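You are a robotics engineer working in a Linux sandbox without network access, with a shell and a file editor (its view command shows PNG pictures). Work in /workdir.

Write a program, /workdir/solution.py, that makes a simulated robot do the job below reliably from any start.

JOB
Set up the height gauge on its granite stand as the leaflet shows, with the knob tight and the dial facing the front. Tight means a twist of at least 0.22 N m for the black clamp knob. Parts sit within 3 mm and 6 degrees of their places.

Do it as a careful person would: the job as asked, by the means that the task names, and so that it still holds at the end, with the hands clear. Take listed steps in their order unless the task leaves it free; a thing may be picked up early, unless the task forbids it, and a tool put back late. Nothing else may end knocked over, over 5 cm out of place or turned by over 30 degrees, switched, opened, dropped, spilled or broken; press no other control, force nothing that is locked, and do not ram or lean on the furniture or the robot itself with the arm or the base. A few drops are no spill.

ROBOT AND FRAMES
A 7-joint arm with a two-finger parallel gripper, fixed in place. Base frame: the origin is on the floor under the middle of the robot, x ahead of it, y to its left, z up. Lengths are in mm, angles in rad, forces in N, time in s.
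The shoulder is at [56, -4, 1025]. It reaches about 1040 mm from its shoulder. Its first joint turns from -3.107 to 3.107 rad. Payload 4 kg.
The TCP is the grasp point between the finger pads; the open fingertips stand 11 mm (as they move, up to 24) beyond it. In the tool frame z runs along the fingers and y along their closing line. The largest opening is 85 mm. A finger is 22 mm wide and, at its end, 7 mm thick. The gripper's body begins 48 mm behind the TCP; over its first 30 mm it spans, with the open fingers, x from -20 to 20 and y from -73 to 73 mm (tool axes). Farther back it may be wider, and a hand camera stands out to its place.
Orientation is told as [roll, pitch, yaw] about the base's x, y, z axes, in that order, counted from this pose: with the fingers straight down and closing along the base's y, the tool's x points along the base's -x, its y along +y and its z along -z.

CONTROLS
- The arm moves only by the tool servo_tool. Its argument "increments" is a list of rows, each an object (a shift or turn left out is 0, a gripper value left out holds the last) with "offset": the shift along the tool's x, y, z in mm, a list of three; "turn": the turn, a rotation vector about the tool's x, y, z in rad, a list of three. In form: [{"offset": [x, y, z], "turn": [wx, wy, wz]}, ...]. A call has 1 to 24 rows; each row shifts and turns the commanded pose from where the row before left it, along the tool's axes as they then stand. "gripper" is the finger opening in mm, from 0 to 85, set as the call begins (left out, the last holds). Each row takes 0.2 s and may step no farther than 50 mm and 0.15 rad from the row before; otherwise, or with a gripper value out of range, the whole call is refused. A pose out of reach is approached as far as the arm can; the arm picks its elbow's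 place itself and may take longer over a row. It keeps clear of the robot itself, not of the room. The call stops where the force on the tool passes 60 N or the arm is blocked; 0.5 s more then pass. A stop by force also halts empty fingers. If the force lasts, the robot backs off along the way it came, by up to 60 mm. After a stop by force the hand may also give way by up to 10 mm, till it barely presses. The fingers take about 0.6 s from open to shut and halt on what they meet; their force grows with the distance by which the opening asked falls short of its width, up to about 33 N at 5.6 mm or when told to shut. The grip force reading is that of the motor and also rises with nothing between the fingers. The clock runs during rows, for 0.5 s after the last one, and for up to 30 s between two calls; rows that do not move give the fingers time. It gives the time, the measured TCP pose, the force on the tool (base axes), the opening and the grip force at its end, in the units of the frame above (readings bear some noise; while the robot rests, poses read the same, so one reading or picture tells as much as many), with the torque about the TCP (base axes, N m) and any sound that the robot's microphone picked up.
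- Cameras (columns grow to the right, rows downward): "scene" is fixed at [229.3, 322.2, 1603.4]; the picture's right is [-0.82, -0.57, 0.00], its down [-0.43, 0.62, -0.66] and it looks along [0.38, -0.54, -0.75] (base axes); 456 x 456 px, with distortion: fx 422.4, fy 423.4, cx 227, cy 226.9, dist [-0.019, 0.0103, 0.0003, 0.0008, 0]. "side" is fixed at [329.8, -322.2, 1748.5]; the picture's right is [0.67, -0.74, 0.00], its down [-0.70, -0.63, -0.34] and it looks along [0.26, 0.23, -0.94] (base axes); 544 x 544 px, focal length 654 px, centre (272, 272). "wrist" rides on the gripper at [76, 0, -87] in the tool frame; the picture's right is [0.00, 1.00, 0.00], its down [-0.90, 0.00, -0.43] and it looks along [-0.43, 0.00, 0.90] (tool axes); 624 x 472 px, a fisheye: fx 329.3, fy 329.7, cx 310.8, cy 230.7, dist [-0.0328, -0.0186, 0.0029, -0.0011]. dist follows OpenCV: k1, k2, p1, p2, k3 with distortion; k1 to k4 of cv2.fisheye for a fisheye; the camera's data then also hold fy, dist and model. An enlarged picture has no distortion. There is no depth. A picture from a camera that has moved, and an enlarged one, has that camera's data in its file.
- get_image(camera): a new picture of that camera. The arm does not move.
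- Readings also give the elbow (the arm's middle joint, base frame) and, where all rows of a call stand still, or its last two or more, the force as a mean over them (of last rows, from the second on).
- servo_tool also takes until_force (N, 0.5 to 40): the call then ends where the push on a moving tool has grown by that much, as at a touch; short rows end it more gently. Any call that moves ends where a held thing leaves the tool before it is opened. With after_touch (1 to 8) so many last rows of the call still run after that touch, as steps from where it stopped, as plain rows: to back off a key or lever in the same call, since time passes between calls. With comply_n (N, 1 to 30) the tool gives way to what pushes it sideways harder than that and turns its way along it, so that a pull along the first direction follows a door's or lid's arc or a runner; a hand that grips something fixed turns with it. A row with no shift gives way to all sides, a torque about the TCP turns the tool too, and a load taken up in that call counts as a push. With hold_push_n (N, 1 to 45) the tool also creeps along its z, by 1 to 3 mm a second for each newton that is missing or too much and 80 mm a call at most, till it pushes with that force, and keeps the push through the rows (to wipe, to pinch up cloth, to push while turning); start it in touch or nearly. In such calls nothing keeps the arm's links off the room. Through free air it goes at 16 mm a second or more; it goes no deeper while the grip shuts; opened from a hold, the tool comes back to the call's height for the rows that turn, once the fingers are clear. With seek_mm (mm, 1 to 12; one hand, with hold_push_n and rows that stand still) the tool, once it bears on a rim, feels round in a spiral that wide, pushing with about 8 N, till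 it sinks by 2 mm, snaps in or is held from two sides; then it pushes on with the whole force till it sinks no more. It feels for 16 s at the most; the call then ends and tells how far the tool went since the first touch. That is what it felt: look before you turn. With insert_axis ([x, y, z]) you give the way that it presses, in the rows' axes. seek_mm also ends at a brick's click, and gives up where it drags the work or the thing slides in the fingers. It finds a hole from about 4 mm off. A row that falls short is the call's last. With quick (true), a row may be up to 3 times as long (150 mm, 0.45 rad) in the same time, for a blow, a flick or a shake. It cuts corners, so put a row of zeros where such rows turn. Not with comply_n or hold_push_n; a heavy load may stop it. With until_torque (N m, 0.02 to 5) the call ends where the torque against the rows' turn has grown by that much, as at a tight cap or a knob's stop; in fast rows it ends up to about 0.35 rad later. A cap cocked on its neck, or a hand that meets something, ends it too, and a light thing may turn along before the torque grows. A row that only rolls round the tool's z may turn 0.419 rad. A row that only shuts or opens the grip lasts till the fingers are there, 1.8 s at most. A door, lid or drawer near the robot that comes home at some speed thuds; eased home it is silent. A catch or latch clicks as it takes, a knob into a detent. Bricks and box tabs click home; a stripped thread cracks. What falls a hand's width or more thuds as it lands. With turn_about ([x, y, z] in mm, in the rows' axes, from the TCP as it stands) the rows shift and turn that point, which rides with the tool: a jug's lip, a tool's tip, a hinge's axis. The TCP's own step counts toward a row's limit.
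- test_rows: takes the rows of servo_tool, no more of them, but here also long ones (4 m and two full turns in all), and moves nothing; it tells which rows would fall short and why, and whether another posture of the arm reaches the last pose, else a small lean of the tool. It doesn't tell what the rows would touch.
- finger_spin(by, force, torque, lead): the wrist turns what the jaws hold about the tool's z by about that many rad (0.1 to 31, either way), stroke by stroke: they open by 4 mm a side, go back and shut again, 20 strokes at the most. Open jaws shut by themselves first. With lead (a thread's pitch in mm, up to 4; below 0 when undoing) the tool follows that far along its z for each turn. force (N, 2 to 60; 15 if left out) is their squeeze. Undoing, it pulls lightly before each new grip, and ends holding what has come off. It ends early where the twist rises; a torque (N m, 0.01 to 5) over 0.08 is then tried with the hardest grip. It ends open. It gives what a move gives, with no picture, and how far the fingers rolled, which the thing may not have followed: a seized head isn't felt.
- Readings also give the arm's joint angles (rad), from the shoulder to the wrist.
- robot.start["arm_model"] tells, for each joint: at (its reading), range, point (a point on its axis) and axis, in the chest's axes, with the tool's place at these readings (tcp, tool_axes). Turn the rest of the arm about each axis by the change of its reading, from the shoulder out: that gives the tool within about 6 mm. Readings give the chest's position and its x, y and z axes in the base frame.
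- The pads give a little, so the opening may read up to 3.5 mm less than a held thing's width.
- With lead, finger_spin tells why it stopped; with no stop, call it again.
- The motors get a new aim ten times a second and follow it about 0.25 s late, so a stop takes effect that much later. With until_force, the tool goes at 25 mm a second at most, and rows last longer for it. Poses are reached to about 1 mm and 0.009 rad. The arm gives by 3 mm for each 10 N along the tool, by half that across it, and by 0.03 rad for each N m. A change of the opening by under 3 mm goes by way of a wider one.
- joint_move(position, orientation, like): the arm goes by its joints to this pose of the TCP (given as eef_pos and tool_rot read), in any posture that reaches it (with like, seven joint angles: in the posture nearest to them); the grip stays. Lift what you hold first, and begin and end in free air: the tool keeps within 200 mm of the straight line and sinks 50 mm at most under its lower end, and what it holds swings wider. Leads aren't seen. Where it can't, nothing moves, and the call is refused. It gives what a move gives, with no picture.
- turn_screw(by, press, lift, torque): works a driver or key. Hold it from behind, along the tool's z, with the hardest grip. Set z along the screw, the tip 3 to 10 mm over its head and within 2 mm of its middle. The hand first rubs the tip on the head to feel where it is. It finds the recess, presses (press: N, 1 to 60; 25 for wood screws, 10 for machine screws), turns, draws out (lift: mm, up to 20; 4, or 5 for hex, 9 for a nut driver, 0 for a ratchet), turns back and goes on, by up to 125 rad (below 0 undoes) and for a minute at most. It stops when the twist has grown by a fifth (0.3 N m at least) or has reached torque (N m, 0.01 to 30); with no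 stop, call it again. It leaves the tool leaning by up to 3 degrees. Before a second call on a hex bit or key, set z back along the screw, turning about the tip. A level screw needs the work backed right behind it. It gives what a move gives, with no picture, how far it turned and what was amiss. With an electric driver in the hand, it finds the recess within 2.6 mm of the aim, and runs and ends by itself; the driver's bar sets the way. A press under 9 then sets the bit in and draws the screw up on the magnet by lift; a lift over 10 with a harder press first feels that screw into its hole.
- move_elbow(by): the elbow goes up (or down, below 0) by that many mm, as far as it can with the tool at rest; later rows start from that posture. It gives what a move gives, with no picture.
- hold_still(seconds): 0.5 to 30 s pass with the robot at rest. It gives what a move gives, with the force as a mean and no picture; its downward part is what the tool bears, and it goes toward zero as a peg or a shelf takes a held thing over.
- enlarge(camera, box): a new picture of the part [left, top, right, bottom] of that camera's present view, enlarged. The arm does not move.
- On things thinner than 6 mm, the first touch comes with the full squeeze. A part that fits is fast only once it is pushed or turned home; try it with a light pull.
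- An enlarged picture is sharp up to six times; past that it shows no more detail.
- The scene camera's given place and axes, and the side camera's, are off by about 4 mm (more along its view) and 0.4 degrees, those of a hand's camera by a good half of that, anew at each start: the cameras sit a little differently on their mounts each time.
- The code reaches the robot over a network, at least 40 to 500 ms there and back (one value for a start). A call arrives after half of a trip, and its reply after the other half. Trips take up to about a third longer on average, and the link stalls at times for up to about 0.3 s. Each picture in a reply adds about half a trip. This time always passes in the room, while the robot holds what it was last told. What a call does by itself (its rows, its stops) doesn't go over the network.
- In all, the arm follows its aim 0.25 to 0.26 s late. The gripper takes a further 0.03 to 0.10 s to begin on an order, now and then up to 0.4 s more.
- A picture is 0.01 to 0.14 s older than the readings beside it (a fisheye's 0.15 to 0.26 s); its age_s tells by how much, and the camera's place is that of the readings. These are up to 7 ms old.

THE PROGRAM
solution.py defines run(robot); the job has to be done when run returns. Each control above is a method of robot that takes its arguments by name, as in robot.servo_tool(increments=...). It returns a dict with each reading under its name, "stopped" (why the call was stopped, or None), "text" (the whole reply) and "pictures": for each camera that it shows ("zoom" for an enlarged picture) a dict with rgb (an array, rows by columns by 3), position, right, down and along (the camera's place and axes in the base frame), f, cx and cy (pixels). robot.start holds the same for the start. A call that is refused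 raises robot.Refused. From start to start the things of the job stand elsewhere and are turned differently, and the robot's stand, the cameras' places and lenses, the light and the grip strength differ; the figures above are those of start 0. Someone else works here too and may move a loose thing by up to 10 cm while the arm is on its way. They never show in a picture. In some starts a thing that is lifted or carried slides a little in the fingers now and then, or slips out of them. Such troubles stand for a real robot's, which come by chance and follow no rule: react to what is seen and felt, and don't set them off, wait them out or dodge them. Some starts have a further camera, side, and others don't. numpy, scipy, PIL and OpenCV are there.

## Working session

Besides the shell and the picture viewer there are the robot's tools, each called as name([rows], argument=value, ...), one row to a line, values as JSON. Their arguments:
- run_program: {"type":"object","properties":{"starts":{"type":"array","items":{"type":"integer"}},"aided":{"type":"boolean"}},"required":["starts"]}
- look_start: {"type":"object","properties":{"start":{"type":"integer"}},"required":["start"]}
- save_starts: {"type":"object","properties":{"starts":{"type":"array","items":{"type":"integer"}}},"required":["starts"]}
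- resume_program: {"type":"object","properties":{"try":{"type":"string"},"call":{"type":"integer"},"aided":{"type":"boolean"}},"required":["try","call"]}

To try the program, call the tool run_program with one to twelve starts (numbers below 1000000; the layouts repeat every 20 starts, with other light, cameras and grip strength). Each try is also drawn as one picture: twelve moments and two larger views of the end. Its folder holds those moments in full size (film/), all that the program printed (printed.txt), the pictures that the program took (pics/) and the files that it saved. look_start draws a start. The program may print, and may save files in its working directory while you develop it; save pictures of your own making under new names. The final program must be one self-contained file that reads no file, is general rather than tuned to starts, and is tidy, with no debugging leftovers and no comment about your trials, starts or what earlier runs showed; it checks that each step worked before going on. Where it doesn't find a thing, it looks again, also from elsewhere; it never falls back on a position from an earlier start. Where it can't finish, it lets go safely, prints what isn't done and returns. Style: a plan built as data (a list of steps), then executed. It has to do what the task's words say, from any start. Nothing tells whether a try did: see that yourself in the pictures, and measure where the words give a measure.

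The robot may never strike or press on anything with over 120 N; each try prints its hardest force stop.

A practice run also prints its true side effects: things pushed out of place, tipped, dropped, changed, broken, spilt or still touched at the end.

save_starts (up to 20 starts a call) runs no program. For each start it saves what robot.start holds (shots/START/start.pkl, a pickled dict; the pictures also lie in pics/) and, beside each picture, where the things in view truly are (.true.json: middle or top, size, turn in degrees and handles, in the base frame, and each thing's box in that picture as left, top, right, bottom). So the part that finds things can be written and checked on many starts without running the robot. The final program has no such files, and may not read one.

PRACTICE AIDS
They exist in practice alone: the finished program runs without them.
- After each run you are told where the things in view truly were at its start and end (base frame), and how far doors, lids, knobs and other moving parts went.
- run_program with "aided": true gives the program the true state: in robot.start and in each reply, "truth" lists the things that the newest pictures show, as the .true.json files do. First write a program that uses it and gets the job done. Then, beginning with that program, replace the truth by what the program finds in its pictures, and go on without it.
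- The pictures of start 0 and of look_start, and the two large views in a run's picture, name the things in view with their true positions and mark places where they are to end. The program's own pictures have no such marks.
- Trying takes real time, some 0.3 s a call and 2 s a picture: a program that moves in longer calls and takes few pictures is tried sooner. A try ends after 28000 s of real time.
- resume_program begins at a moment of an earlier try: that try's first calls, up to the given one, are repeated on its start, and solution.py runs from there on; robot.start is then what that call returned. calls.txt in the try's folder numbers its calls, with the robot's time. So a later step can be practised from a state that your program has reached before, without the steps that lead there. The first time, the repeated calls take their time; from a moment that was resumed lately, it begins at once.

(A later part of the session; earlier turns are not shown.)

```bash
cd /workdir && cat src/c_vision.py
```

```text
# ---------------------------------------------------------------- seeing

class Lens:
    """What is learnt about the hand camera: its mounting error and how it shows the mat."""

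    def __init__(self):
        self.mount = HERE
        self.mat = None


class View:
    """One picture of the hand camera, with the solids of the hand that stand in it."""

    def __init__(self, picture, lens, hand):
        self.picture, self.lens, self.hand = picture, lens, hand
        self.rgb = np.asarray(picture["rgb"], np.float32)
        self.smooth = cv2.GaussianBlur(self.rgb, (0, 0), 1.0)
        u, _, vt = np.linalg.svd(np.c_[picture["right"], picture["down"], picture["along"]])
        self.given = frame(picture["position"], u @ vt)

    @property
    def pose(self):
        return self.given @ self.lens.mount

    @property
    def eye(self):
        return self.pose[:3, 3]

    def pixel_size(self, points):
        return np.linalg.norm(points - self.eye, axis=-1) / self.picture["f"]

    def project(self, points):
        return project(self.picture, place(inverse(self.pose), points))

    def sample(self, image, points):
        pixels = self.project(points).astype(np.float32)
        return cv2.remap(image, pixels[..., 0], pixels[..., 1], cv2.INTER_LINEAR,
                         borderMode=cv2.BORDER_REPLICATE)

    def shows(self, points, others=()):
        """Which points are inside the picture and hidden neither by the hand nor by others."""
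        pixels = self.project(points)
        inside = ((pixels > 3) & (pixels < np.array(self.rgb.shape[1::-1]) - 4)).all(1)
        return (inside & in_sight(points, self.eye, self.hand, -1.0)
                & in_sight(points, self.eye, others, 0.3))

    def paints(self, grid, blur):
        """How well each point of a grid, seen with a blur in mm, fits each paint."""
        sigma = blur / self.pixel_size(grid.mean((0, 1)))
        colours = np.log(self.sample(cv2.GaussianBlur(self.rgb, (0, 0), sigma), grid) + 6)
        shown = self.shows(grid.reshape(-1, 3)).reshape(grid.shape[:2])
        return paints_of(colours - self.lens.mat, shown), shown


def project(camera, points):
    """The pixels of points that are given in the camera's own frame."""
    flat = points[..., :2] / np.maximum(points[..., 2:], 1e-3)
    if camera.get("model") == "fisheye":
        off = np.linalg.norm(points[..., :2], axis=-1, keepdims=True)
        angle = np.arctan2(off, points[..., 2:])
        bent = angle * np.polyval([*camera["dist"][::-1], 1], np.minimum(angle, 1.2) ** 2)
        flat = points[..., :2] * bent / np.maximum(off, 1e-9)
    return flat * [camera["f"], camera.get("fy", camera["f"])] + [camera["cx"], camera["cy"]]


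def paints_of(colours, shown):
    """Sorts log colours, taken relative to the green mat, into the paints of the things."""
    red, blue = colours[..., 0] - colours[..., 1], colours[..., 2] - colours[..., 1]
    mat = ramp(np.hypot(red, blue), 0.12, 0.07)
    on_mat = shown & (mat > 0.5)
    light = colours[..., 1] - (np.median(colours[..., 1][on_mat]) if on_mat.sum() > 200 else 0)
    warm = ramp(red, 0.0, 0.07) * ramp(blue, -0.1, -0.18)
    woody = ramp(red + 0.5 * blue, 0.11, 0.2)
    azure = ramp(blue - red, 0.3, 0.5) * ramp(blue, 0.2, 0.35)
    grey = ramp(np.hypot(red - 0.13, blue - 0.095), 0.13, 0.08)
    grey = np.maximum(grey, ramp(np.abs(light), 0.55, 0.8) * (1 - warm) * (1 - azure) * np.maximum(light > 0, 1 - mat))
    found = {"mat": mat, "blue": azure, "brass": warm * (1 - woody), "wood": warm * woody,
             "shiny": grey, "dark": grey * ramp(light, -0.1, -0.35), "steel": grey * ramp(light, -0.25, 0.05),
             "stone": grey * ramp(light, 0.4, 0.2), "paper": grey * ramp(light, 0.2, 0.35),
             "hole": ramp(light, -0.4, -0.8)}
    return {name: value.astype(np.float32) for name, value in found.items()}


def plane_grid(centre, u, v, reach, pitch):
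    ticks = np.arange(-int(reach / pitch), int(reach / pitch) + 1) * pitch
    return centre + ticks[None, :, None] * u + ticks[:, None, None] * v


def stencils(thing, pose, eye, grid, rim):
    """Masks of where each paint of the thing would show on a grid, and of a rim around it."""
    rays = unit(grid.reshape(-1, 3) - eye)
    solids = thing.solids + thing.marks
    depths = np.array([solid.moved(pose).depth(eye, rays) for solid in solids])
    front = np.where(np.isfinite(depths.min(0)), depths.argmin(0), -1).reshape(grid.shape[:2])
    masks = {paint: np.isin(front, [i for i, s in enumerate(solids) if s.paint == paint])
             for paint in {solid.paint for solid in solids} - {None}}
    gap = cv2.distanceTransform((front < 0).astype(np.uint8), cv2.DIST_L2, 3)
    masks["rim"] = (gap > 1) & (gap < 1 + rim)
    return {paint: mask for paint, mask in masks.items() if mask.sum() > 3}


def match_colours(thing, view, spot, floor, coarse=1):
    """Poses of the thing, resting at the floor's height near a spot, ranked by their colours."""
    eye, pitch = view.eye, max(1.0, thing.radius / 32) * coarse
    along = unit(spot - eye)
    u = unit(np.cross(view.pose[:3, 1], along))
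    v = np.cross(along, u)
    size = 1.2 * thing.radius + 6
    wide, grid = (plane_grid(spot, u, v, size + extra, pitch) for extra in (20 + thing.radius / 4, 0))
    paints, shown = view.paints(wide, pitch / 2)
    paints["rim"] = np.max([paints[name] for name in thing.grounds] + [0.5 - 0.5 * paints[thing.paint]], 0)
    paints = {name: np.where(shown, value, np.float32(0.45)) for name, value in paints.items()}

    def on_ray(pose, point):
        centre = thing.centre(pose)
        return frame(eye + (point - eye) * (centre[2] - eye[2]) / (point[2] - eye[2]) - centre) @ pose

    ranked = []
    for rest, headings in thing.rests:
        for heading in np.arange(0, headings, coarse) * 2 * PI / headings:
            pose = on_ray(shift(z=floor) @ turn(UP * heading) @ rest, spot)
            masks = stencils(thing, pose, eye, grid, 1 + 3 / coarse)
            weights = {paint: mask.sum() ** 0.35 for paint, mask in masks.items()}
            score = sum(weights[paint] * cv2.matchTemplate(paints[paint], np.float32(mask / mask.sum()), cv2.TM_CCORR)
                        for paint, mask in masks.items()) / sum(weights.values())
            _, best, _, (column, row) = cv2.minMaxLoc(score)
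            ranked.append((best, on_ray(pose, wide[row + len(grid) // 2, column + len(grid) // 2])))
    return sorted(ranked, key=lambda entry: -entry[0])


def edge_gaps(view, thing, pose, window, others):
    """For the thing's edge points in sight: their normals, how far off the picture has
    an edge along these, and whether it has one within the window."""
    points, tangents, bright = thing.edges(pose, view.eye)
    normals = np.cross(tangents, unit(points - view.eye))
    keep = view.shows(points, others) & (np.linalg.norm(normals, axis=1) > 0.2)
    points, normals, bright = points[keep], unit(normals[keep]), bright[keep]
    if not len(points):
        return points, normals, np.zeros(0), np.zeros(0, bool)
    step = np.maximum(view.pixel_size(points) * 0.7, window / 15)
    offsets = np.arange(-18, 19) * step[:, None]
    profile = view.sample(view.smooth, points[:, None] + normals[:, None] * offsets[..., None])
    change = profile[:, 2:] - profile[:, :-2]
    slope = np.linalg.norm(change, axis=2) * (change.sum(2) * bright[:, None] >= 0)
    before, here, after = slope[:, :-2], slope[:, 1:-1], slope[:, 2:]
    offsets = offsets[:, 2:-2]
    is_peak = (here >= before) & (here > after) & (np.abs(offsets) < window + step[:, None])
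    peaks = np.sqrt(here) * is_peak * np.exp(-(offsets / window) ** 2)
    pick = np.arange(len(points)), peaks.argmax(1)
    a, b, c = before[pick], here[pick], after[pick]
    gaps = offsets[pick] + step * np.clip(0.5 * (a - c) / np.minimum(a - 2 * b + c, -1e-6), -0.5, 0.5)
    return points, normals, gaps, (peaks[pick] > 0) & (b > 4)


def edge_quality(view, thing, pose, others=()):
    """The share and the number of the edge points in sight that lie on an edge of the picture."""
    _, _, gaps, seen = edge_gaps(view, thing, pose, 1.2, others)
    hits = (seen & (np.abs(gaps) < 0.45)).sum()
    return hits / max(len(gaps), 30), hits


def leverage(points, normals, axes):
    """How far points move along their normals with shifts and turns about some axes."""
    return np.c_[normals @ axes[:3, :3], np.cross(points - axes[:3, 3], normals) @ axes[:3, :3]]


def fit_edges(views, thing, pose, axes, play, others=(), windows=(3, 2, 1.5, 1, 0.7, 0.6), mount_play=None):
    """Moves the pose till the thing's edges lie on those of the pictures.

    play tells how freely it shifts along and turns about the given axes.  With
    mount_play the camera's mounting is corrected too.
    """
    lens = views[0].lens
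    play = np.r_[play, mount_play] if mount_play else np.array(play)
    gone = np.zeros(len(play))
    for window in windows:
        rows, gaps = [], []
        for view in views:
            points, normals, gap, seen = edge_gaps(view, thing, pose, window, others)
            both = np.c_[leverage(points, normals, axes), -leverage(points, normals, view.pose)]
            rows.append(both[seen, :len(play)])
            gaps.append(gap[seen])
        rows, gaps = np.vstack(rows), np.concatenate(gaps)
        step = np.zeros(len(play))
        for scale in (0.6, 0.4, 0.3, 0.25, 0.25):
            weighted = rows.T * 6 / (1 + ((gaps - rows @ step) / (scale * window)) ** 2) ** 2
            step = np.linalg.solve(weighted @ rows + np.diag(play ** -2.0), weighted @ gaps - gone / play ** 2)
        gone += step
        pose = axes @ twist(step[:6]) @ inverse(axes) @ pose
        if mount_play:
            lens.mount = lens.mount @ twist(step[6:])
    return pose


def rank_by_edges(view, thing, pose, axes, twists, blur, others=()):
    """Ranks shifted and turned copies of a pose by how well their edges run along the picture's."""
    points, tangents, _ = thing.edges(pose, view.eye)
    keep = np.flatnonzero(view.shows(points, others))
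    if len(keep) < 10:
        return [pose]
    keep = keep[::len(keep) // 150 + 1]
    points, tangents = points[keep], tangents[keep]
    gx, gy = (cv2.Sobel(view.smooth, -1, *order, scale=0.25) for order in ((1, 0), (0, 1)))
    xx, yy, xy = (gx * gx).sum(2), (gy * gy).sum(2), (gx * gy).sum(2)
    field = np.dstack([yy - xx, -2 * xy]) / (xx + yy + 60)[..., None]
    field = cv2.GaussianBlur(field, (0, 0), blur / view.pixel_size(points.mean(0)))
    run = unit(view.project(points + tangents * 0.1) - view.project(points))
    doubled = np.c_[run[:, 0] ** 2 - run[:, 1] ** 2, 2 * run[:, 0] * run[:, 1]]
    turns = Rotation.from_rotvec(twists[:, 3:]).as_matrix()
    moved = place(inverse(axes), points) @ turns.transpose(0, 2, 1) + twists[:, None, :3]
    scores = (view.sample(field, place(axes, moved)) * doubled).sum((1, 2))
    ranked, size = [], np.r_[[1] * 3, [thing.radius / 2] * 3]
    for _ in range(4):
        best = twists[scores.argmax()]
        ranked.append(axes @ twist(best) @ inverse(axes) @ pose)
        scores[np.linalg.norm((twists - best) * size, axis=1) < 3 * blur] = -np.inf
    return ranked


def twist_grid(*spans):
    """All combinations of six (reach, count) spans."""
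    return np.array(list(itertools.product(*[np.linspace(-reach, reach, count) for reach, count in spans])))


FIXED = (0, 1)
ON_FLOOR = (20, 20, 0.3, 0.002, 0.002, 0.5)
LOOSE = (20, 20, 2, 0.1, 0.1, 0.5)


def best_fit(view, thing, poses, axes, play, others):
    """Fits each of some poses; gives the one that explains most, with the share of its edges found."""
    fitted = [fit_edges([view], thing, pose, axes, play, others, (2, 2, 1.5, 1.5, 1, 1, 0.7)) for pose in poses]
    marks = [edge_quality(view, thing, pose, others) for pose in fitted]
    best = np.argmax([share * hits ** 0.3 for share, hits in marks])
    return fitted[best], marks[best][0]


def refit(view, thing, pose, others, play=LOOSE, leeway=6):
    """Finds a resting thing close to a known pose."""
    axes, across = frame(thing.centre(pose)), (leeway, 2 * leeway + 1)
    twists = twist_grid(across, across, FIXED, FIXED, FIXED, (0.12, 9))
    return best_fit(view, thing, rank_by_edges(view, thing, pose, axes, twists, 0.7, others)[:2], axes, play, others)


def recognise(view, thing, spot, floor, others):
    """The best resting pose of the thing near a spot, and how well it fits (0 to 1)."""
    best, tried = (0, None, 0), []
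    ranked = match_colours(thing, view, spot, floor)
    for colour_fit, pose in ranked:
        if colour_fit < max(0.6, ranked[0][0] - 0.15) or len(tried) == 6:
            break
        if all(apart(pose, other)[1] > 0.3 for other in tried):
            tried.append(pose)
            pose, share = refit(view, thing, pose, others, leeway=4)
            merit = colour_fit * share * edge_quality(view, thing, pose, others)[1] ** 0.3 * (1 + 0.1 * pose[2, 2])
            if merit > best[0]:
                best = merit, pose, colour_fit * share
    return best[1:]


class Overview:
    """A whole picture, laid flat on the bench."""

    PITCH = 3.0

    def __init__(self, view, bench):
        self.view = view
        self.grid = plane_grid(np.array([600.0, 0, bench]), X, Y, 660, self.PITCH)[:, 90:-90]
        if view.lens.mat is None:
            view.lens.mat = self.mat_colour()
        self.paints, self.shown = view.paints(self.grid, 1.0)
        self.boards = self.find_boards()

    def mat_colour(self):
        middle = self.grid[120:-120, 70:-90]
        shown = self.view.shows(middle.reshape(-1, 3))
        return np.median(np.log(self.view.sample(self.view.smooth, middle).reshape(-1, 3)[shown] + 6), 0)

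    def find_boards(self):
        """The lower edges of the leaflets that stand at the back, each as its two ends."""
        paper = cv2.morphologyEx(np.uint8(self.paints["paper"] > 0.5), cv2.MORPH_CLOSE, np.ones((3, 3)))
        count, labels, stats, _ = cv2.connectedComponentsWithStats(paper)
        boards = []
        for label in range(1, count):
            rows = np.flatnonzero((labels == label).any(1))
            foot = self.grid[rows, (labels == label)[rows].argmax(1)]
            if len(rows) * self.PITCH < 150 or np.median(foot[:, 0]) < 550:
                continue
            ends = foot[np.array(list(itertools.combinations(range(0, len(foot), 6), 2)))]
            normals = np.cross(unit(ends[:, 1] - ends[:, 0]), UP)
            on_line = np.abs(((foot - ends[:, :1]) * normals[:, None]).sum(2)) < self.PITCH
            edge = foot[on_line[(on_line.sum(1) * (normals[:, 0] > 0.8)).argmax()]]
            if len(edge) * self.PITCH > 120:
                slope = np.polyfit(edge[:, 1], edge[:, 0], 1)
                boards.append(np.array([[np.polyval(slope, y), y, edge[0, 2]] for y in edge[[0, -1], 1]]))
        return boards

    def spots(self, thing, known, count=5):
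        """Places on the mat, off the known solids, where a patch of the thing's paint and size stands out."""
        size = min(np.ptp(thing.skin, axis=0)[:2].mean(), 100) / self.PITCH
        free = in_sight(self.grid.reshape(-1, 3), self.view.eye, known, -4).reshape(self.shown.shape)
        paint = self.paints[thing.paint] * self.shown * free
        score = cv2.GaussianBlur(paint, (0, 0), size / 4) - 0.7 * cv2.GaussianBlur(paint, (0, 0), size / 1.5)
        score *= cv2.GaussianBlur(self.paints["mat"] * self.shown, (0, 0), size / 2 + 6) > 0.2
        score *= unit(self.view.eye - self.grid)[..., 2] > 0.75
        for a, b in self.boards:
            along, behind = (self.grid - a) @ unit(b - a), (self.grid - a) @ np.cross(unit(b - a), UP)
            score[(behind > 25) & (along > -30) & (along < np.linalg.norm(b - a) + 30)] = 0
        spots = []
        while len(spots) < count and score.max() > 0.08:
            spots.append(self.grid[np.unravel_index(score.argmax(), score.shape)])
            score[np.linalg.norm(self.grid - spots[-1], axis=2) < max(35, thing.radius * 0.7)] = 0
        return spots
```

```bash
cd /workdir && cat src/d_motion.py
```

```text
# ---------------------------------------------------------------- moving

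FINGERS_DOWN = frame(axes=np.diag([-1.0, 1, -1]))


class Trouble(Exception):
    """Something did not go as planned."""


def hand_pose(coordinates):
    """The pose of the tool from its place (3 numbers), its lean (2) and its yaw."""
    return frame(coordinates[:3]) @ turn(np.r_[coordinates[3:5], 0]) @ turn(UP * coordinates[5]) @ FINGERS_DOWN


def raised(pose, height):
    return shift(z=height) @ pose


def backed(pose, distance):
    return pose @ shift(z=-distance)


@functools.cache
def hand_skin(opening):
    """Points on the hand, in the tool's frame."""
    return np.vstack([solid.skin(6) for solid in finger_solids(opening)] + [s.skin(14) for s in WRIST_SOLIDS])


class Reach:
    """How the arm stands, elbow up, at a pose of the tool."""

    def __init__(self, start):
        points = np.array(start["arm_model"]["point"] + [start["arm_model"]["tcp"]])
        self.shoulder = np.r_[points[0, :2], points[1, 2]] + start["chest position"]
        self.upper, self.fore, self.wrist = np.linalg.norm(np.diff(points[1::2], axis=0), axis=1)
        self.longest = self.upper + self.fore

    def to_wrist(self, pose):
        return pose[:3, 3] - self.wrist * pose[:3, 2] - self.shoulder

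    def azimuth(self, point):
        return np.arctan2(*(point - self.shoulder)[1::-1])

    def posture(self, pose):
        """The stretch from shoulder to wrist, and the three angles of the wrist."""
        out = self.to_wrist(pose)
        stretch, side = np.linalg.norm(out), unit(np.cross(UP, out))
        cosine = np.clip((self.fore ** 2 + stretch ** 2 - self.upper ** 2) / (2 * self.fore * stretch), -1, 1)
        forearm = (cosine * out + np.sqrt(1 - cosine ** 2) * np.cross(side, out)) / stretch
        hinge = unit(np.cross(forearm, pose[:3, 2]))
        swivel, bend = np.arccos(np.clip([hinge @ side, forearm @ pose[:3, 2]], -1, 1))
        return stretch, swivel, bend, np.arctan2(hinge @ pose[:3, 0], -hinge @ pose[:3, 1])

    def strain(self, pose):
        """A cost: small where the arm is at ease, infinite where it can't go."""
        stretch, swivel, bend, roll = self.posture(pose)
        spare = self.longest - stretch
        if spare < 3 or stretch < 265 or swivel > 1.7 or not 0.12 < bend < 1.99 or abs(roll) > 2.85:
            return np.inf
        return (6 * ramp(spare, 25, 3) + 3 * ramp(bend, 0.3, 0.12) + 2 * ramp(swivel, 0.7, 1.7)
                + 0.15 * abs(roll) + 3 * ramp(abs(roll), 2.3, 2.85))

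    def coordinates(self, pose):
        """The numbers for hand_pose, with the yaw counted so that the wrist never winds past its stop."""
        lean = swing(-UP, pose[:3, 2])
        level = turn(-lean) @ pose @ FINGERS_DOWN
        rough = self.azimuth(self.shoulder + self.to_wrist(pose)) + PI + self.posture(pose)[3]
        return np.r_[pose[:3, 3], lean[:2], rough + wrap(np.arctan2(level[1, 0], level[0, 0]) - rough)]

    def within(self, pose, spare):
        """The pose, drawn level toward the shoulder or pushed off it as far as the arm needs."""
        out = self.to_wrist(pose)
        level = np.hypot(*out[:2])
        least, most = np.sqrt(np.maximum(np.array([270, self.longest - spare]) ** 2 - out[2] ** 2, 1))
        return frame(out * [1, 1, 0] * (np.clip(level, least, most) / level - 1)) @ pose


class Bench:
    """What is known of the bench: its height, the things on it and the leaflets behind them."""

    def __init__(self, height):
        self.height, self.poses, self.boards = height, {}, []

    def add_board(self, a, b):
        """A leaflet rises from its lower edge a to b, leaning away from the robot."""
        axes = np.c_[np.cross(unit(b - a), UP), unit(b - a), UP]
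        sheet = box((0, 60), (-15, np.linalg.norm(b - a) + 15), (0, 305))
        self.boards.append(sheet.moved(frame(a, axes) @ turn(Y * 0.42)))

    def solids(self, *but):
        return [solid for thing, pose in self.poses.items() if thing not in but for solid in thing.at(pose)]

    def room(self, points, *but):
        """The least distance, up to 40 mm, from some points to the bench and all that is on it."""
        least = min(40, points[:, 2].min() - self.height)
        middle = (points.min(0) + points.max(0))[None] / 2
        radius = np.linalg.norm(np.ptp(points, axis=0)) / 2
        for solid in self.solids(*but) + self.boards:
            if solid.distance(middle)[0] < radius + least:
                near = points[((points - solid.pose[:3, 3]) ** 2).sum(1) < (np.linalg.norm(solid.half) + 40) ** 2]
                least = min(least, solid.distance(near).min(initial=40))
        return least

    def way_out(self, thing, pose):
        """How far a thing has to rise from a pose to be clear of everything."""
        lift = 8
        while lift < 170 and self.room(place(raised(pose, lift), thing.skin), thing) < 6:
            lift += 2
        return lift


class Hand:
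    """The arm and its gripper.  aim is the pose that the motors are told, pose the one measured."""

    def __init__(self, robot, bench):
        self.robot, self.bench, self.reach = robot, bench, Reach(robot.start)
        self.note(robot.start)
        self.aim = self.pose
        self.load, self.load_pose = None, None

    def note(self, reply):
        axes = Rotation.from_euler("xyz", reply["tool_rot"]).as_matrix()
        self.pose = frame(reply["eef_pos"], axes) @ FINGERS_DOWN
        self.opening, self.force = reply["gripper_width"], np.array(reply["contact_force"])
        self.reply, self.at_rest = reply, False

    def rest(self):
        if not self.at_rest:
            self.note(self.robot.hold_still(seconds=0.5))
            self.at_rest = True

    def step_through(self, poses, **options):
        """One call that leads through some poses; tells whether it ran to its end."""
        steps = [inverse(a) @ b for a, b in zip([self.aim] + poses, poses)]
        rows = [{"offset": step[:3, 3].tolist(), "turn": rotation_vector(step).tolist()} for step in steps]
        self.note(self.robot.servo_tool(increments=rows, **options))
        self.aim = self.pose if self.reply["stopped"] else poses[-1]
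        return not self.reply["stopped"]

    def insist(self, poses):
        if not self.step_through(poses):
            raise Trouble(f"a move was stopped: {self.reply['stopped']}")

    def set_opening(self, opening):
        self.step_through([self.aim] * 3, gripper=float(min(opening, 85)))

    def line_to(self, start, goal, spare=3):
        """Poses at small steps from start to goal."""
        a, b = self.reach.coordinates(start), self.reach.coordinates(goal)
        count = int(max(np.linalg.norm((b - a)[:3]) / 16, np.linalg.norm((b - a)[3:]) / 0.06)) + 1
        return [self.reach.within(hand_pose(a + (b - a) * t), spare) for t in np.linspace(0, 1, count + 1)[1:]]

    def follow(self, path):
        """Goes along a line of poses, easing in and out."""
        for piece in np.array_split(np.arange(len(path)), (len(path) + 31) // 32):
            known = np.array([self.reach.coordinates(pose) for pose in [self.aim] + [path[i] for i in piece]])
            known[:, 5] = np.unwrap(known[:, 5])
            times = np.linspace(0, 1, min(int(0.7 * len(piece)) + 4, 25))[1:]
            marks = (3 - 2 * times) * times ** 2 * len(piece)
            eased = np.array([np.interp(marks, np.arange(len(known)), column) for column in known.T]).T
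            self.insist([hand_pose(row) for row in eased])

    def room(self, pose, *but):
        """How far the hand and its load would be from everything else."""
        points = hand_skin(round(self.opening))
        if self.load:
            points = np.vstack([points, place(self.load_pose, self.load.skin)])
        return self.bench.room(place(pose, points), *but)

    def route(self, goal):
        """Lines of poses that lead to the goal: straight, or up, across and down."""
        ends = self.aim, goal
        lowest = min(end[2, 3] for end in ends)
        tight = min(min(self.room(end) for end in ends) - 1.5, 8)
        spare = min(12, *(self.reach.longest - self.reach.posture(end)[0] for end in ends))
        best = np.inf, None
        for height in np.arange(lowest, max(lowest + 100, self.bench.height + 400), 35):
            tops = [self.reach.within(raised(end, height - end[2, 3]), spare) if height > end[2, 3] + 5 else end
                    for end in ends]
            corners = [ends[0], *tops, goal]
            legs = [self.line_to(a, b, spare) for a, b in zip(corners, corners[1:]) if a is not b]
            rooms = np.array([self.room(pose) for leg in legs for pose in leg])
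            crowding = (ramp(rooms, 30, 0) ** 3).sum()
            cost = crowding + 0.015 * len(rooms) + 100 * max(0, tight - rooms.min())
            if cost < best[0]:
                best = cost, legs, rooms.min()
            if cost > best[0] + 0.3 and best[2] > tight or crowding == 0:
                break
        if best[2] < min(tight, 1):
            raise Trouble("there is no free way")
        return best[1]

    def travel(self, goal):
        for leg in self.route(goal):
            self.follow(leg)
        if apart(self.pose, goal)[0] > 12:
            self.aim = self.pose
            raise Trouble("the arm fell short")

    def settle(self, goal, point=UP * 0, tolerance=0.6):
        """Corrects the aim till a point that rides with the tool is where the goal has it."""
        for _ in range(6):
            error = place(goal, point) - place(self.pose, point)
            angle = rotation_vector(goal @ inverse(self.pose))
            askew = np.linalg.norm(angle) > 0.011
            if np.linalg.norm(error * [1, 1, 0.5]) < tolerance and not askew:
                return
            if np.linalg.norm(error) > 15 or np.linalg.norm(angle) > 0.14:
                raise Trouble("the hand is far off its aim")
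            gain = 1 - 0.7 / max(np.linalg.norm(error), 1.4)
            self.insist([frame(error * gain) @ turn(angle * 0.7 * askew, place(self.aim, point)) @ self.aim])

    def slide(self, vector, force, step=4):
        """Shifts the hand in short steps; tells whether it got there before meeting the force."""
        count = int(np.clip(np.ceil(np.linalg.norm(vector) / step), 1, 24))
        poses = [frame(vector * (i + 1) / count) @ self.aim for i in range(count)]
        return self.step_through(poses, until_force=force)

    def straighten(self, goal):
        """Rises clear and takes the posture with the elbow up at the goal."""
        if self.pose[2, 3] < goal[2, 3]:
            self.follow(self.line_to(self.aim, raised(self.aim, goal[2, 3] - self.aim[2, 3]), 20))
        angles = Rotation.from_matrix((goal @ FINGERS_DOWN)[:3, :3]).as_euler("xyz")
        self.note(self.robot.joint_move(position=goal[:3, 3].tolist(), orientation=angles.tolist(),
                                        like=[0, 0.2, 0, 1.4, 0, 1.5, 0]))
        self.aim = self.pose


class Camera:
    """Takes the pictures of the hand camera."""

    def __init__(self, robot, hand):
        self.robot, self.hand, self.lens = robot, hand, Lens()
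        self.sample = robot.start["pictures"]["wrist"]
        self.seat = inverse(hand.pose) @ View(self.sample, self.lens, []).given

    def view(self, picture):
        return View(picture, self.lens, [s.moved(self.hand.pose) for s in finger_solids(self.hand.opening)])

    def hand_at(self, view):
        """The hand's pose as the picture tells it, which is finer than its reading."""
        return view.given @ inverse(self.seat)

    def whole(self):
        self.hand.rest()
        return self.view(self.robot.get_image(camera="wrist")["pictures"]["wrist"])

    def close_up(self, points, margin):
        """An enlarged picture of those of some points that are ahead, and a margin in mm around them."""
        self.hand.rest()
        points = place(inverse(self.hand.pose @ self.seat), points)
        ahead = unit(points)[:, 2]
        points = points[ahead > min(0.82, ahead.max() - 0.2)]
        size = np.array(self.sample["rgb"].shape[1::-1])
        pixels = np.clip(project(self.sample, points), 0, size)
        border = margin * self.sample["f"] / np.linalg.norm(points.mean(0))
        side = int(np.clip(np.ptp(pixels, axis=0).max() + 2 * border, 100, 400))
        corner = np.clip((pixels.min(0) + pixels.max(0) - side) / 2, 0, size - side).astype(int)
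        reply = self.robot.enlarge(camera="wrist", box=[*corner.tolist(), *(corner + side).tolist()])
        return self.view(reply["pictures"]["zoom"])

    def viewpoint(self, thing, pose, distance, roll=0.0, lean=0.2):
        """A pose of the hand that shows the thing well, near to a wished roll and outward lean."""
        reach, centre = self.hand.reach, thing.centre(pose)
        azimuth = reach.azimuth(centre)
        side = np.array([np.sin(azimuth), -np.cos(azimuth)])
        target = place(self.seat, np.array([0, -0.1, 1]) * distance)
        points, others = place(pose, thing.skin[::7]), self.hand.bench.solids(thing)
        options = []
        for yaw, tip, extra in itertools.product(np.linspace(-2, 2, 11), np.linspace(-0.15, 0.6, 6), (1, 1.3)):
            option = hand_pose(np.r_[centre, side * tip, azimuth + PI + yaw]) @ frame(-target * extra)
            hidden = 1 - in_sight(points, (option @ self.seat)[:3, 3], others).mean()
            options.append((reach.strain(option) + abs(yaw - roll) + 3 * abs(tip - lean) + 8 * hidden + 3 * extra, option))
        for cost, option in sorted(options, key=lambda entry: entry[0]):
            if cost < np.inf and self.hand.room(option) > 25:
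                return option
        raise Trouble(f"the {thing.name} can't be looked at")
```

```bash
cd /workdir && cat src/e_job.py dev/debug.py dev/lg.sh dev/lib.py
```

```text
# ---------------------------------------------------------------- the job

BENCH_HEIGHT = 740  # a first guess; it is measured at the stand
LOOKOUTS = [hand_pose(np.array([x, y, z, 0, -lean, PI + yaw])) for x, y, z, lean, yaw in (
    (440, 0, 1090, 0.44, 0), (440, -220, 1090, 0.44, 0), (440, 220, 1090, 0.44, 0),
    (620, -200, 1070, 0.44, -0.3), (620, 150, 1070, 0.44, 0.3), (360, -120, 1070, 0.1, 0), (360, 180, 1070, 0.1, 0))]
STAND_VIEWS = [(380, 0, 0.45), (280, 1.6, 0.3), (240, 0, 0), (240, 0, 0.6), (280, -1.6, 0.3)]  # distance, roll, lean
FINGER_ROOM, APPROACH = 18, 55
TIGHT = 0.32

Move = namedtuple("Move", "cost width pick put")  # pick and put: the hand in the frame of the part


class Job:
    def __init__(self, robot):
        self.robot, self.bench = robot, Bench(BENCH_HEIGHT)
        self.hand = Hand(robot, self.bench)
        self.camera = Camera(robot, self.hand)
        self.poses = self.bench.poses

    # ---- finding things

    def survey(self):
        self.hand.straighten(hand_pose(np.array([440, 0, 1120, 0, 0, PI])))
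        self.hand.set_opening(85)
        self.search([STAND, HOLDER, TILE, ARM, SLEEVE, ANVIL, KNOB, DIAL], least=3, optional=[HOLDER, TILE])

    def search(self, things, least=1, optional=()):
        """Looks from one lookout after another till the things are found."""
        for count, lookout in enumerate(LOOKOUTS, 1):
            self.hand.travel(lookout)
            overview = Overview(self.camera.whole(), self.bench.height)
            if count <= least > 1:
                for ends in overview.boards:
                    self.bench.add_board(*ends)
            things = [thing for thing in things if not self.spot(thing, overview)]
            if count >= least and set(things) <= set(optional):
                return
        raise Trouble("not found: " + ", ".join(thing.name for thing in things if thing not in optional))

    def spot(self, thing, overview):
        """Tries the likeliest places of an overview for the thing, each in a close-up."""
        others, floor = self.bench.solids(thing), self.bench.height
        spots = overview.spots(thing, others)
        if thing is DIAL and HOLDER in self.poses:
            spots.append(place(self.poses[HOLDER], UP * 65))
        guesses = [match_colours(thing, overview.view, spot, floor, coarse=2)[0] for spot in spots]
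        for colour_fit, guess in sorted(guesses, key=lambda entry: -entry[0])[:2]:
            if colour_fit > 0.72 and overview.view.shows(place(guess, thing.skin), others).mean() > 0.6:
                view = self.camera.close_up(place(guess, thing.skin), 35)
                pose, fit = recognise(view, thing, thing.centre(guess), floor, others)
                if fit > (0.35 if thing is HOLDER else 0.55):
                    self.poses[thing] = pose
                    return True
        return False

    def measure(self, thing, play=LOOSE):
        """Fits a thing anew from where the hand is; tells whether it is still there."""
        pose, others = self.poses[thing], self.bench.solids(thing)
        if self.hand.load:
            others += self.hand.load.at(self.hand.pose @ self.hand.load_pose)
        self.view = self.camera.close_up(place(pose, thing.skin), 12)
        pose, share = refit(self.view, thing, pose, others, play)
        if share > 0.55:
            self.poses[thing] = pose
        return share > 0.55

    def calibrate(self):
        """Finds how the camera sits on the hand from several views of the stand."""
        lens, views, poses = self.camera.lens, [], []
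        for distance, roll, lean in STAND_VIEWS:
            self.hand.travel(self.camera.viewpoint(STAND, self.poses[STAND], distance, roll, lean))
            if not self.measure(STAND, (20, 20, 10, 0.02, 0.02, 0.5)):
                self.search([STAND])
                raise Trouble("the stand was moved")
            views.append(self.view)
            poses.append(inverse(self.view.pose) @ self.poses[STAND])

        def misfit(x):
            stand = frame(x[6:9]) @ turn(UP * x[9])
            errors = [inverse(stand) @ view.given @ twist(x[:6]) @ pose for view, pose in zip(views, poses)]
            return np.r_[x[:3] / 20, x[3:6] * 10, np.ravel([[e[:3, 3], rotation_vector(e) * 50] for e in errors])]

        stand = self.poses[STAND]
        x = least_squares(misfit, np.r_[np.zeros(6), stand[:3, 3], np.arctan2(stand[1, 0], stand[0, 0])]).x
        lens.mount, stand, others = twist(x[:6]), frame(x[6:9]) @ turn(UP * x[9]), self.bench.solids(STAND)
        stand = fit_edges(views, STAND, stand, stand, (20, 20, 5, 0.001, 0.001, 0.5), others,
                          (1.5, 1, 1, 0.7, 0.6, 0.6), mount_play=[2] * 3 + [0.005] * 3)
        if min(edge_quality(view, STAND, stand, others)[0] for view in views) < 0.55:
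            raise Trouble("the views of the stand disagree")
        self.poses[STAND], self.bench.height = stand, stand[2, 3]

    def measure_load(self):
        """Fits the held part, which may have slid or tipped between the pads."""
        hand, part = self.hand, self.hand.load
        view = self.camera.close_up(place(hand.pose @ hand.load_pose, part.skin), 12)
        tool = self.camera.hand_at(view)
        pose, axes = tool @ hand.load_pose, tool @ shift(z=fingertip(hand.opening) - 10)
        twists = twist_grid((5, 11), FIXED, (10, 21), FIXED, (0.2, 21), FIXED)
        guesses = [pose] + rank_by_edges(view, part, pose, axes, twists, 0.6)
        pose, share = best_fit(view, part, guesses, axes, (5, 0.3, 5, 0.01, 0.1, 0.01), ())
        if share < 0.5:
            raise Trouble(f"the {part.name} is not seen in the hand")
        hand.load_pose = inverse(tool) @ pose

    # ---- planning grips

    def effort(self, part, pose, hold, width, lift, bound):
        """The cheapest way to have the hand on the part at a pose: (cost, hand in the part's frame)."""
        spins = np.arange(24) * PI / 12 if part.is_round else [0]
        options = []
        for hold in [turn(UP * spin) @ hold for spin in spins]:
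            grip = pose @ hold
            stops = [grip, backed(grip, APPROACH), raised(grip, lift)]
            if grip[2, 2] < -0.2 and abs(grip[2, 1]) < 0.15:
                options.append((max(map(self.hand.reach.strain, stops)) + 10 * abs(grip[2, 1]), hold, stops))
        best = bound, None
        for strain, hold, stops in sorted(options, key=lambda entry: entry[0]):
            if strain >= best[0]:
                break
            wide = hand_skin(min(width + FINGER_ROOM, 85))
            points = np.vstack([wide, hand_skin(width)])
            tips = points[:, 2] > -12
            tip_room = min(self.bench.room(place(stop, points[tips]), part) for stop in stops[:2])
            room = min(self.bench.room(place(stop, points[~tips]), part) for stop in stops)
            own = min(s.distance(place(hold, wide[wide[:, 2] < -44])).min() for s in part.solids)
            cost = strain + 4 * ramp(room, 20, 2)
            if min(tip_room, room - 1, own - 2) > 1.2 and cost < best[0]:
                best = cost, hold
        return best

    def plan_move(self, part, target):
        """The easiest grip that can both take the part and bring it to the target, or None."""
        source, holds = self.poses[part], []
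        lifts = [self.bench.way_out(part, pose) for pose in (source, target)]
        for point, heading, width, depths in part.grips:
            for lean, depth in itertools.product(np.radians(np.arange(-135, 136, 7.5)), depths):
                hold = frame(point) @ turn(UP * heading) @ turn(Y * lean) @ FINGERS_DOWN
                cost = 4 * abs(lean) + 0.25 * (depths[0] - depth) + width / 25
                holds.append((cost, width, backed(hold, fingertip(width) - depth)))
        best = Move(np.inf, None, None, None)
        for cost, width, hold in sorted(holds, key=lambda entry: entry[0]):
            if cost >= best.cost:
                break
            pick_cost, pick = self.effort(part, source, hold, width, lifts[0], best.cost - cost)
            if pick is not None:
                put_cost, put = self.effort(part, target, hold, width, lifts[1], best.cost - cost - pick_cost)
                if put is not None:
                    best = Move(cost + pick_cost + put_cost, width, pick, put)
        return best if best.width else None

    # ---- handling the parts

    def seat_of(self, part):
        if part is DIAL:
            return frame(place(self.poses[ARM] @ DIAL_HOLE, UP * 55), self.poses[STAND][:3, :3])
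        return self.poses[STAND] @ SEATS[part]

    def is_seated(self, part):
        error = inverse(self.seat_of(part)) @ self.poses[part]
        angle = np.linalg.norm(swing(UP, error[:3, 2]) if part.is_round else rotation_vector(error))
        return np.linalg.norm(error[:3, 3]) < 2 and angle < 0.07

    def pick(self, part, move):
        hand = self.hand
        hand.set_opening(move.width + FINGER_ROOM)
        before = self.poses[part]
        hand.travel(backed(before @ move.pick, APPROACH))
        if not self.measure(part):
            self.search([part])
            raise Trouble(f"the {part.name} was moved")
        grip = self.poses[part] @ move.pick
        hand.follow(hand.line_to(hand.aim, backed(grip, APPROACH - 15)))
        hand.settle(backed(grip, APPROACH - 15), tolerance=1.5)
        if not hand.slide(grip[:3, 2] * (APPROACH - 15), 6):
            raise Trouble(f"the fingers met something on the way to the {part.name}")
        hand.settle(grip, tolerance=0.8)
        hand.set_opening(0)
        if not -4.5 < hand.opening - move.width < 2:
            raise Trouble(f"the fingers missed the {part.name}")
        lift = self.bench.way_out(part, self.poses[part])
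        hand.load, hand.load_pose = part, inverse(move.pick)
        del self.poses[part]
        hand.follow(hand.line_to(hand.aim, raised(hand.aim, lift)))
        self.measure_load()
        if part.is_round:
            hand.load_pose = hand.load_pose @ move.pick @ inverse(move.put)

    def insert(self, part, entry):
        """Lowers the held part to its seat, which it enters that many mm higher."""
        hand = self.hand
        lift = self.bench.way_out(part, self.seat_of(part))
        hand.travel(raised(self.seat_of(part), lift) @ inverse(hand.load_pose))
        self.measure_load()
        if not self.measure(STAND, ON_FLOOR):
            raise Trouble("the stand was moved")
        if part is DIAL:
            self.measure(ARM, ON_FLOOR)
        goal = self.seat_of(part) @ inverse(hand.load_pose)
        tip = place(hand.load_pose, UP * part.skin[:, 2].min())
        hand.settle(raised(goal, lift), tip, 1.0)
        hand.slide(UP * (entry + 2.5 - lift), 6)
        hand.settle(raised(goal, entry + 2.5), tip)
        hand.slide(UP * -8, 6, step=1)
        hand.slide(UP * (goal[2, 3] - hand.pose[2, 3] - 4), 8)
        self.poses[part] = hand.pose @ hand.load_pose

    def release(self, move):
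        hand = self.hand
        hand.set_opening(move.width + FINGER_ROOM)
        hand.load = None
        hand.follow(hand.line_to(hand.aim, backed(hand.aim, APPROACH)))

    def fit(self, part, entry):
        move = self.plan_move(part, self.seat_of(part))
        if not move:
            raise Trouble(f"no grip brings the {part.name} to its place")
        self.pick(part, move)
        self.insert(part, entry)
        if part is KNOB:
            self.hand.note(self.robot.finger_spin(by=31, force=25, torque=TIGHT, lead=1.25))
            for _ in range(3):
                if self.hand.reply["stopped"]: break
                self.hand.note(self.robot.finger_spin(by=31, force=25, torque=TIGHT, lead=1.25))
            self.hand.aim = self.hand.pose
            self.poses[part] = self.seat_of(part)
        self.release(move)
        self.measure(part)


SEATS = {ANVIL: SOCKET @ shift(z=26.4), SLEEVE: COLUMN @ shift(z=36), ARM: COLUMN @ shift(z=144),
         KNOB: COLUMN @ shift(z=168)}

PLAN = [
    ("find the parts", Job.survey, ()),
    ("measure the stand", Job.calibrate, ()),
    ("put the anvil into the socket", Job.fit, (ANVIL, 10)),
    ("put the sleeve over the column", Job.fit, (SLEEVE, 132)),
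    ("put the arm onto the column", Job.fit, (ARM, 24)),
    ("screw the knob tight", Job.fit, (KNOB, 14)),
    ("put the dial gauge into the arm", Job.fit, (DIAL, 40)),
]


def run(robot):
    job = Job(robot)
    for name, action, arguments in PLAN:
        for attempt in range(2):
            try:
                action(job, *arguments)
                break
            except Trouble as trouble:
                print(f"{name}: {trouble}")
                if job.hand.load: return
        else:
            return


# ======== DEBUG WRAPPER (not part of the final program)
import time as _time, pickle as _pickle, traceback as _tb
from PIL import Image as _Image
np.set_printoptions(suppress=True, linewidth=200, precision=2)
_log = open('log.txt', 'w'); _S = dict(T={}, clock=0, n=0, pics=0, job=None)
_N = {STAND:'granite gauge stand',ANVIL:'round anvil',ARM:'blue gauge arm',KNOB:'black clamp knob',DIAL:'dial gauge',SLEEVE:'brass height sleeve',HOLDER:'gauge holder',TILE:'anvil holder'}
def _L(*a): print('%3d %6.1f' % (_S['n'], _S['clock']), *a, file=_log, flush=True)
_print = print
def print(*a, **k):
    _print(*a, **k)
    if 'file' not in k: _L('PRINT', *a)
def _desc(th, pose):
    if pose is None: return 'None'
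    s = '%s yaw %.1f tilt %.1f' % (th.centre(pose), np.degrees(np.arctan2(pose[1,0], pose[0,0])), np.degrees(np.arccos(min(1, pose[2,2]))))
    t = _S['T'].get(_N[th])
    if t: s += ' | true %s %s %s' % (t['centre'], t['yaw'], t['tilt'])
    return s
class _Robot:
    def __init__(s, r): s._r = r; s.start = r.start; s.Refused = r.Refused; s._take(r.start)
    def _take(s, r):
        if r.get('truth'): _S['T'].update({t['name']: t for t in r['truth']})
        _S['clock'] = r.get('clock', _S['clock'])
    def __getattr__(s, name):
        f = getattr(s._r, name)
        def g(**k):
            r = f(**k); _S['n'] += 1; s._take(r)
            if name not in ('enlarge', 'get_image', 'hold_still') and 'eef_pos' in r:
                kk = {a: (len(b) if a == 'increments' else b) for a, b in k.items()}
                _L('   .', name[:6], *kk.items(), 'p', r['eef_pos'], 'F', r['contact_force'], 'T', r['wrist_torque'], 'w', r['gripper_width'], r['stopped'] or '')
                if name == 'finger_spin' or 'seek_mm' in k or r['stopped'] or 'sound' in r['text'].lower() or 'heard' in r['text'].lower(): _L('   TEXT', {a: b for a, b in r.items() if a not in ('pictures','truth','text','eef_pos','tool_rot','contact_force','wrist_torque','joint angles','elbow','chest position','chest axes','clock')}, r['text'].split('clock')[0][:400].replace('\n', ' / '))
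            return r
        return g
def _draw(view, thing, pose, others, tag):
    im = np.array(view.picture['rgb']).copy()
    if pose is not None:
        pts, n, g, seen = edge_gaps(view, thing, pose, 1.2, others)
        for p, ok in zip(view.project(pts), seen & (np.abs(g) < .45)): cv2.circle(im, (int(p[0]*16), int(p[1]*16)), 18, (0,255,0) if ok else (255,0,0), -1, cv2.LINE_AA, 4)
    name = 'f%03d_%s_%s' % (_S['n'], thing.name.split()[-1], tag)
    cv2.putText(im, name, (5, 20), 0, .7, (255, 255, 0), 2)
    _Image.fromarray(im).save(name + '.jpg', quality=85)
    if _S.get('dump'): _pickle.dump(dict(picture=view.picture, mount=view.lens.mount, mat=view.lens.mat, hand=[(s.pose, s.half, s.is_round) for s in view.hand], others=[(s.pose, s.half, s.is_round) for s in others], pose=pose, thing=thing.name, handpose=_S['job'].hand.pose, T=dict(_S['T'])), open(name + '.pkl', 'wb'))
_recognise, _best_fit = recognise, best_fit
def recognise(view, thing, spot, floor, others):
    _S['quiet'] = True
    pose, fit = _recognise(view, thing, spot, floor, others); _S['quiet'] = False
    _L('recognise', thing.name, '%.2f' % fit, _desc(thing, pose)); _draw(view, thing, pose, others, 'rec')
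    return pose, fit
def best_fit(view, thing, poses, axes, play, others):
    pose, share = _best_fit(view, thing, poses, axes, play, others)
    if not _S.get('quiet'):
        _L('fit', thing.name, '%.2f n %d' % (share, edge_quality(view, thing, pose, others)[1]), _desc(thing, pose)); _draw(view, thing, pose, others, 'fit')
    return pose, share
def _wrap(cls, name, after=None):
    if not hasattr(cls, name): return
    f = getattr(cls, name)
    def g(self, *a, **k):
        t = _time.process_time()
        _L('>>', name, *[x.name if isinstance(x, Thing) else x for x in a if isinstance(x, (Thing, int, float))])
        r = f(self, *a, **k)
        if after: _L('<<', name, after(self, a, r), 'cpu %.1f' % (_time.process_time() - t))
        return r
    setattr(cls, name, g)
def _six(p): return '%s %s' % (p[:3, 3], np.degrees(rotation_vector(p)))
_wrap(Job, 'calibrate', lambda s, a, r: 'mount %s bench %.2f %s' % (_six(s.camera.lens.mount), s.bench.height, _desc(STAND, s.poses[STAND])))
_wrap(Job, 'plan_move', lambda s, a, r: r and 'cost %.2f w %d pick %s %s put %s %s' % (r.cost, r.width, s.hand.reach.coordinates(s.poses[a[0]] @ r.pick), np.array(s.hand.reach.posture(s.poses[a[0]] @ r.pick)), s.hand.reach.coordinates(a[1] @ r.put), np.array(s.hand.reach.posture(a[1] @ r.put))))
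_ml = Job.measure_load
def _measure_load(self, *a, **k):
    b = self.hand.load_pose; r = _ml(self, *a, **k)
    if self.hand.load: _L('load change in tool frame', place(self.hand.load_pose, self.hand.load.middle) - place(b, self.hand.load.middle), np.degrees(rotation_vector(self.hand.load_pose @ inverse(b))))
    return r
Job.measure_load = _measure_load
_settle = Hand.settle
def _dsettle(self, goal, *a, **k):
    n = _S['n']; pt = a[0] if a else UP * 0; e0 = place(self.pose, pt) - place(goal, pt); r = _settle(self, goal, *a, **k)
    _L('settled in', _S['n'] - n, 'from', e0, 'to', place(self.pose, pt) - place(goal, pt), np.degrees(rotation_vector(self.pose @ inverse(goal))), 'aim off', self.aim[:3, 3] - self.pose[:3, 3])
    return r
Hand.settle = _dsettle
for _n in ('pick', 'insert', 'release', 'search', 'tighten', 'put_down', 'recover', 'let_go', 'find'): _wrap(Job, _n)
PLAN = [(a, getattr(Job, b.__name__), *c) for a, b, *c in PLAN]
_init = Job.__init__
def _dinit(self, robot): _S['job'] = self; _init(self, robot)
Job.__init__ = _dinit
_run = run
def run(robot):
    try: _run(_Robot(robot))
    except Exception:
        _L(_tb.format_exc()); _print(_tb.format_exc()[-600:])
    j = _S['job']
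    for th in (ANVIL, SLEEVE, ARM, KNOB, DIAL):
        try: _L('END', th.name, _six(inverse(j.seat_of(th)) @ j.poses[th]))
        except KeyError: pass
    _L('cpu', _time.process_time())
#!/bin/bash
# lg.sh rundir [from-pattern]
sed -e "s/('increments', \([0-9]*\))/n\1/; s/servo_ //; s/  */ /g; s/, /,/g" $1/log.txt | awk -v a=${2:-0} -v b=${3:-9999} '$1>=a && $1<=b' | cut -c1-${W:-200}
import pickle,sys,time,glob
exec(''.join(open(f'/workdir/src/{n}.py').read() for n in ('a_geometry','b_things','c_vision','d_motion','e_job')))
from PIL import Image
np.set_printoptions(suppress=True,linewidth=200,precision=2)
TH={t.name:t for t in (STAND,ANVIL,ARM,KNOB,DIAL,SLEEVE,HOLDER,TILE)}
def load(f,lens=None):
    d=pickle.load(open(f,'rb'))
    if lens is None: lens=Lens(); lens.mount=d['mount']; lens.mat=d['mat']
    d['view']=View(d['picture'],lens,[Solid(*s) for s in d['hand']]); d['others']=[Solid(*s) for s in d['others']]; d['thing']=TH[d['thing']]
    return d
def six(p): return '%s %s'%(p[:3,3],1000*rotation_vector(p))
def draw(view,thing,pose,others=(),im=None):
    im=np.array(view.picture['rgb']).copy() if im is None else im
    pts,n,g,seen=edge_gaps(view,thing,pose,1.2,others)
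    for p,ok in zip(view.project(pts),seen&(np.abs(g)<.45)): cv2.circle(im,(int(p[0]*16),int(p[1]*16)),18,(0,255,0) if ok else (255,0,0),-1,cv2.LINE_AA,4)
    return im
def show(ims,cols=3,w=500,name='a'):
    ims=[cv2.resize(i,(w,w),interpolation=cv2.INTER_AREA) for i in ims]
    while len(ims)%cols: ims.append(ims[0]*0)
    Image.fromarray(np.vstack([np.hstack(ims[i:i+cols]) for i in range(0,len(ims),cols)])).save(f'/workdir/pics/{name}.png')
```

```bash
cd /workdir && ls && ls runs runs/* | head -100 && ls pics | head -50 && cat shots/0/pics/000_wrist.true.json 2>/dev/null | head -c 2500; ls shots/0 shots/0/pics
```

```text
__pycache__
build.sh
dev
pics
runs
shots
solution.py
src
start0
runs:
002_start16
003_start0
004_start1
005_start14
006_start5
007_start20
007_start21
007_start22
007_start23
007_start24
007_start25
007_start26
007_start27
007_start28
007_start29
007_start32
008_start25
009_start25
010_start25
011_start25
012_start25
013_start21
013_start27

runs/002_start16:
calls.txt
film
film.png
pics
printed.txt
solution.py

runs/003_start0:
calls.txt
film
film.png
log.pkl
pics
printed.txt
solution.py

runs/004_start1:
calls.txt
film
film.png
pics
printed.txt
solution.py

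runs/005_start14:
calls.txt
film
film.png
log.pkl
pics
printed.txt
solution.py

runs/006_start5:
calls.txt
film
film.png
log.pkl
pics
printed.txt
solution.py

runs/007_start20:
calls.txt
film
film.png
log.pkl
pics
printed.txt
solution.py

runs/007_start21:
calls.txt
film
film.png
log.pkl
pics
printed.txt
solution.py

runs/007_start22:
calls.txt
film
film.png
log.pkl
pics
printed.txt
solution.py

runs/007_start23:
calls.txt
film
film.png
log.pkl
a.png
b.png
m_anvil.png
m_arm.png
m_dial.png
m_knob.png
m_scene0.png
m_scene1.png
m_side0.png
m_side1.png
m_sleeve.png
{"time_s": 0.0, "things": [{"name": "granite gauge stand", "centre": [653.0, -102.0, 831.0], "size": [150.0, 130.0, 182.0], "yaw": 103.0, "tilt": 0, "foot_top_z": [740.0, 922.0], "box": [399, 299, 484, 375]}, {"name": "round anvil", "centre": [480.0, -69.0, 752.0], "size": [42.0, 42.0, 24.0], "yaw": 65.0, "tilt": 0, "foot_top_z": [740.0, 764.0], "box": [468, 250, 491, 276]}, {"name": "brass height sleeve", "centre": [470.0, -178.0, 794.0], "size": [32.0, 32.0, 108.0], "yaw": -98.0, "tilt": 0, "foot_top_z": [740.0, 848.0], "box": [412, 246, 455, 292]}, {"name": "blue gauge arm", "centre": [601.0, -366.0, 752.0], "size": [34.0, 100.0, 24.0], "yaw": -96.0, "tilt": 0, "foot_top_z": [740.0, 764.0], "box": [296, 296, 321, 347]}, {"name": "dial gauge", "centre": [717.0, -245.0, 801.0], "size": [56.0, 19.0, 107.0], "yaw": 177.0, "tilt": 4, "foot_top_z": [746.0, 856.0], "box": [364, 374, 383, 406]}, {"name": "black clamp knob", "centre": [533.0, -234.0, 751.0], "size": [34.0, 34.0, 22.0], "yaw": -99.0, "tilt": 0, "foot_top_z": [740.0, 762.0], "box": [376, 280, 397, 302]}]}shots/0:
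pics
start.pkl

shots/0/pics:
000_scene.json
000_scene.png
000_scene.true.json
000_side.json
000_side.png
000_side.true.json
000_wrist.json
000_wrist.png
000_wrist.true.json
```

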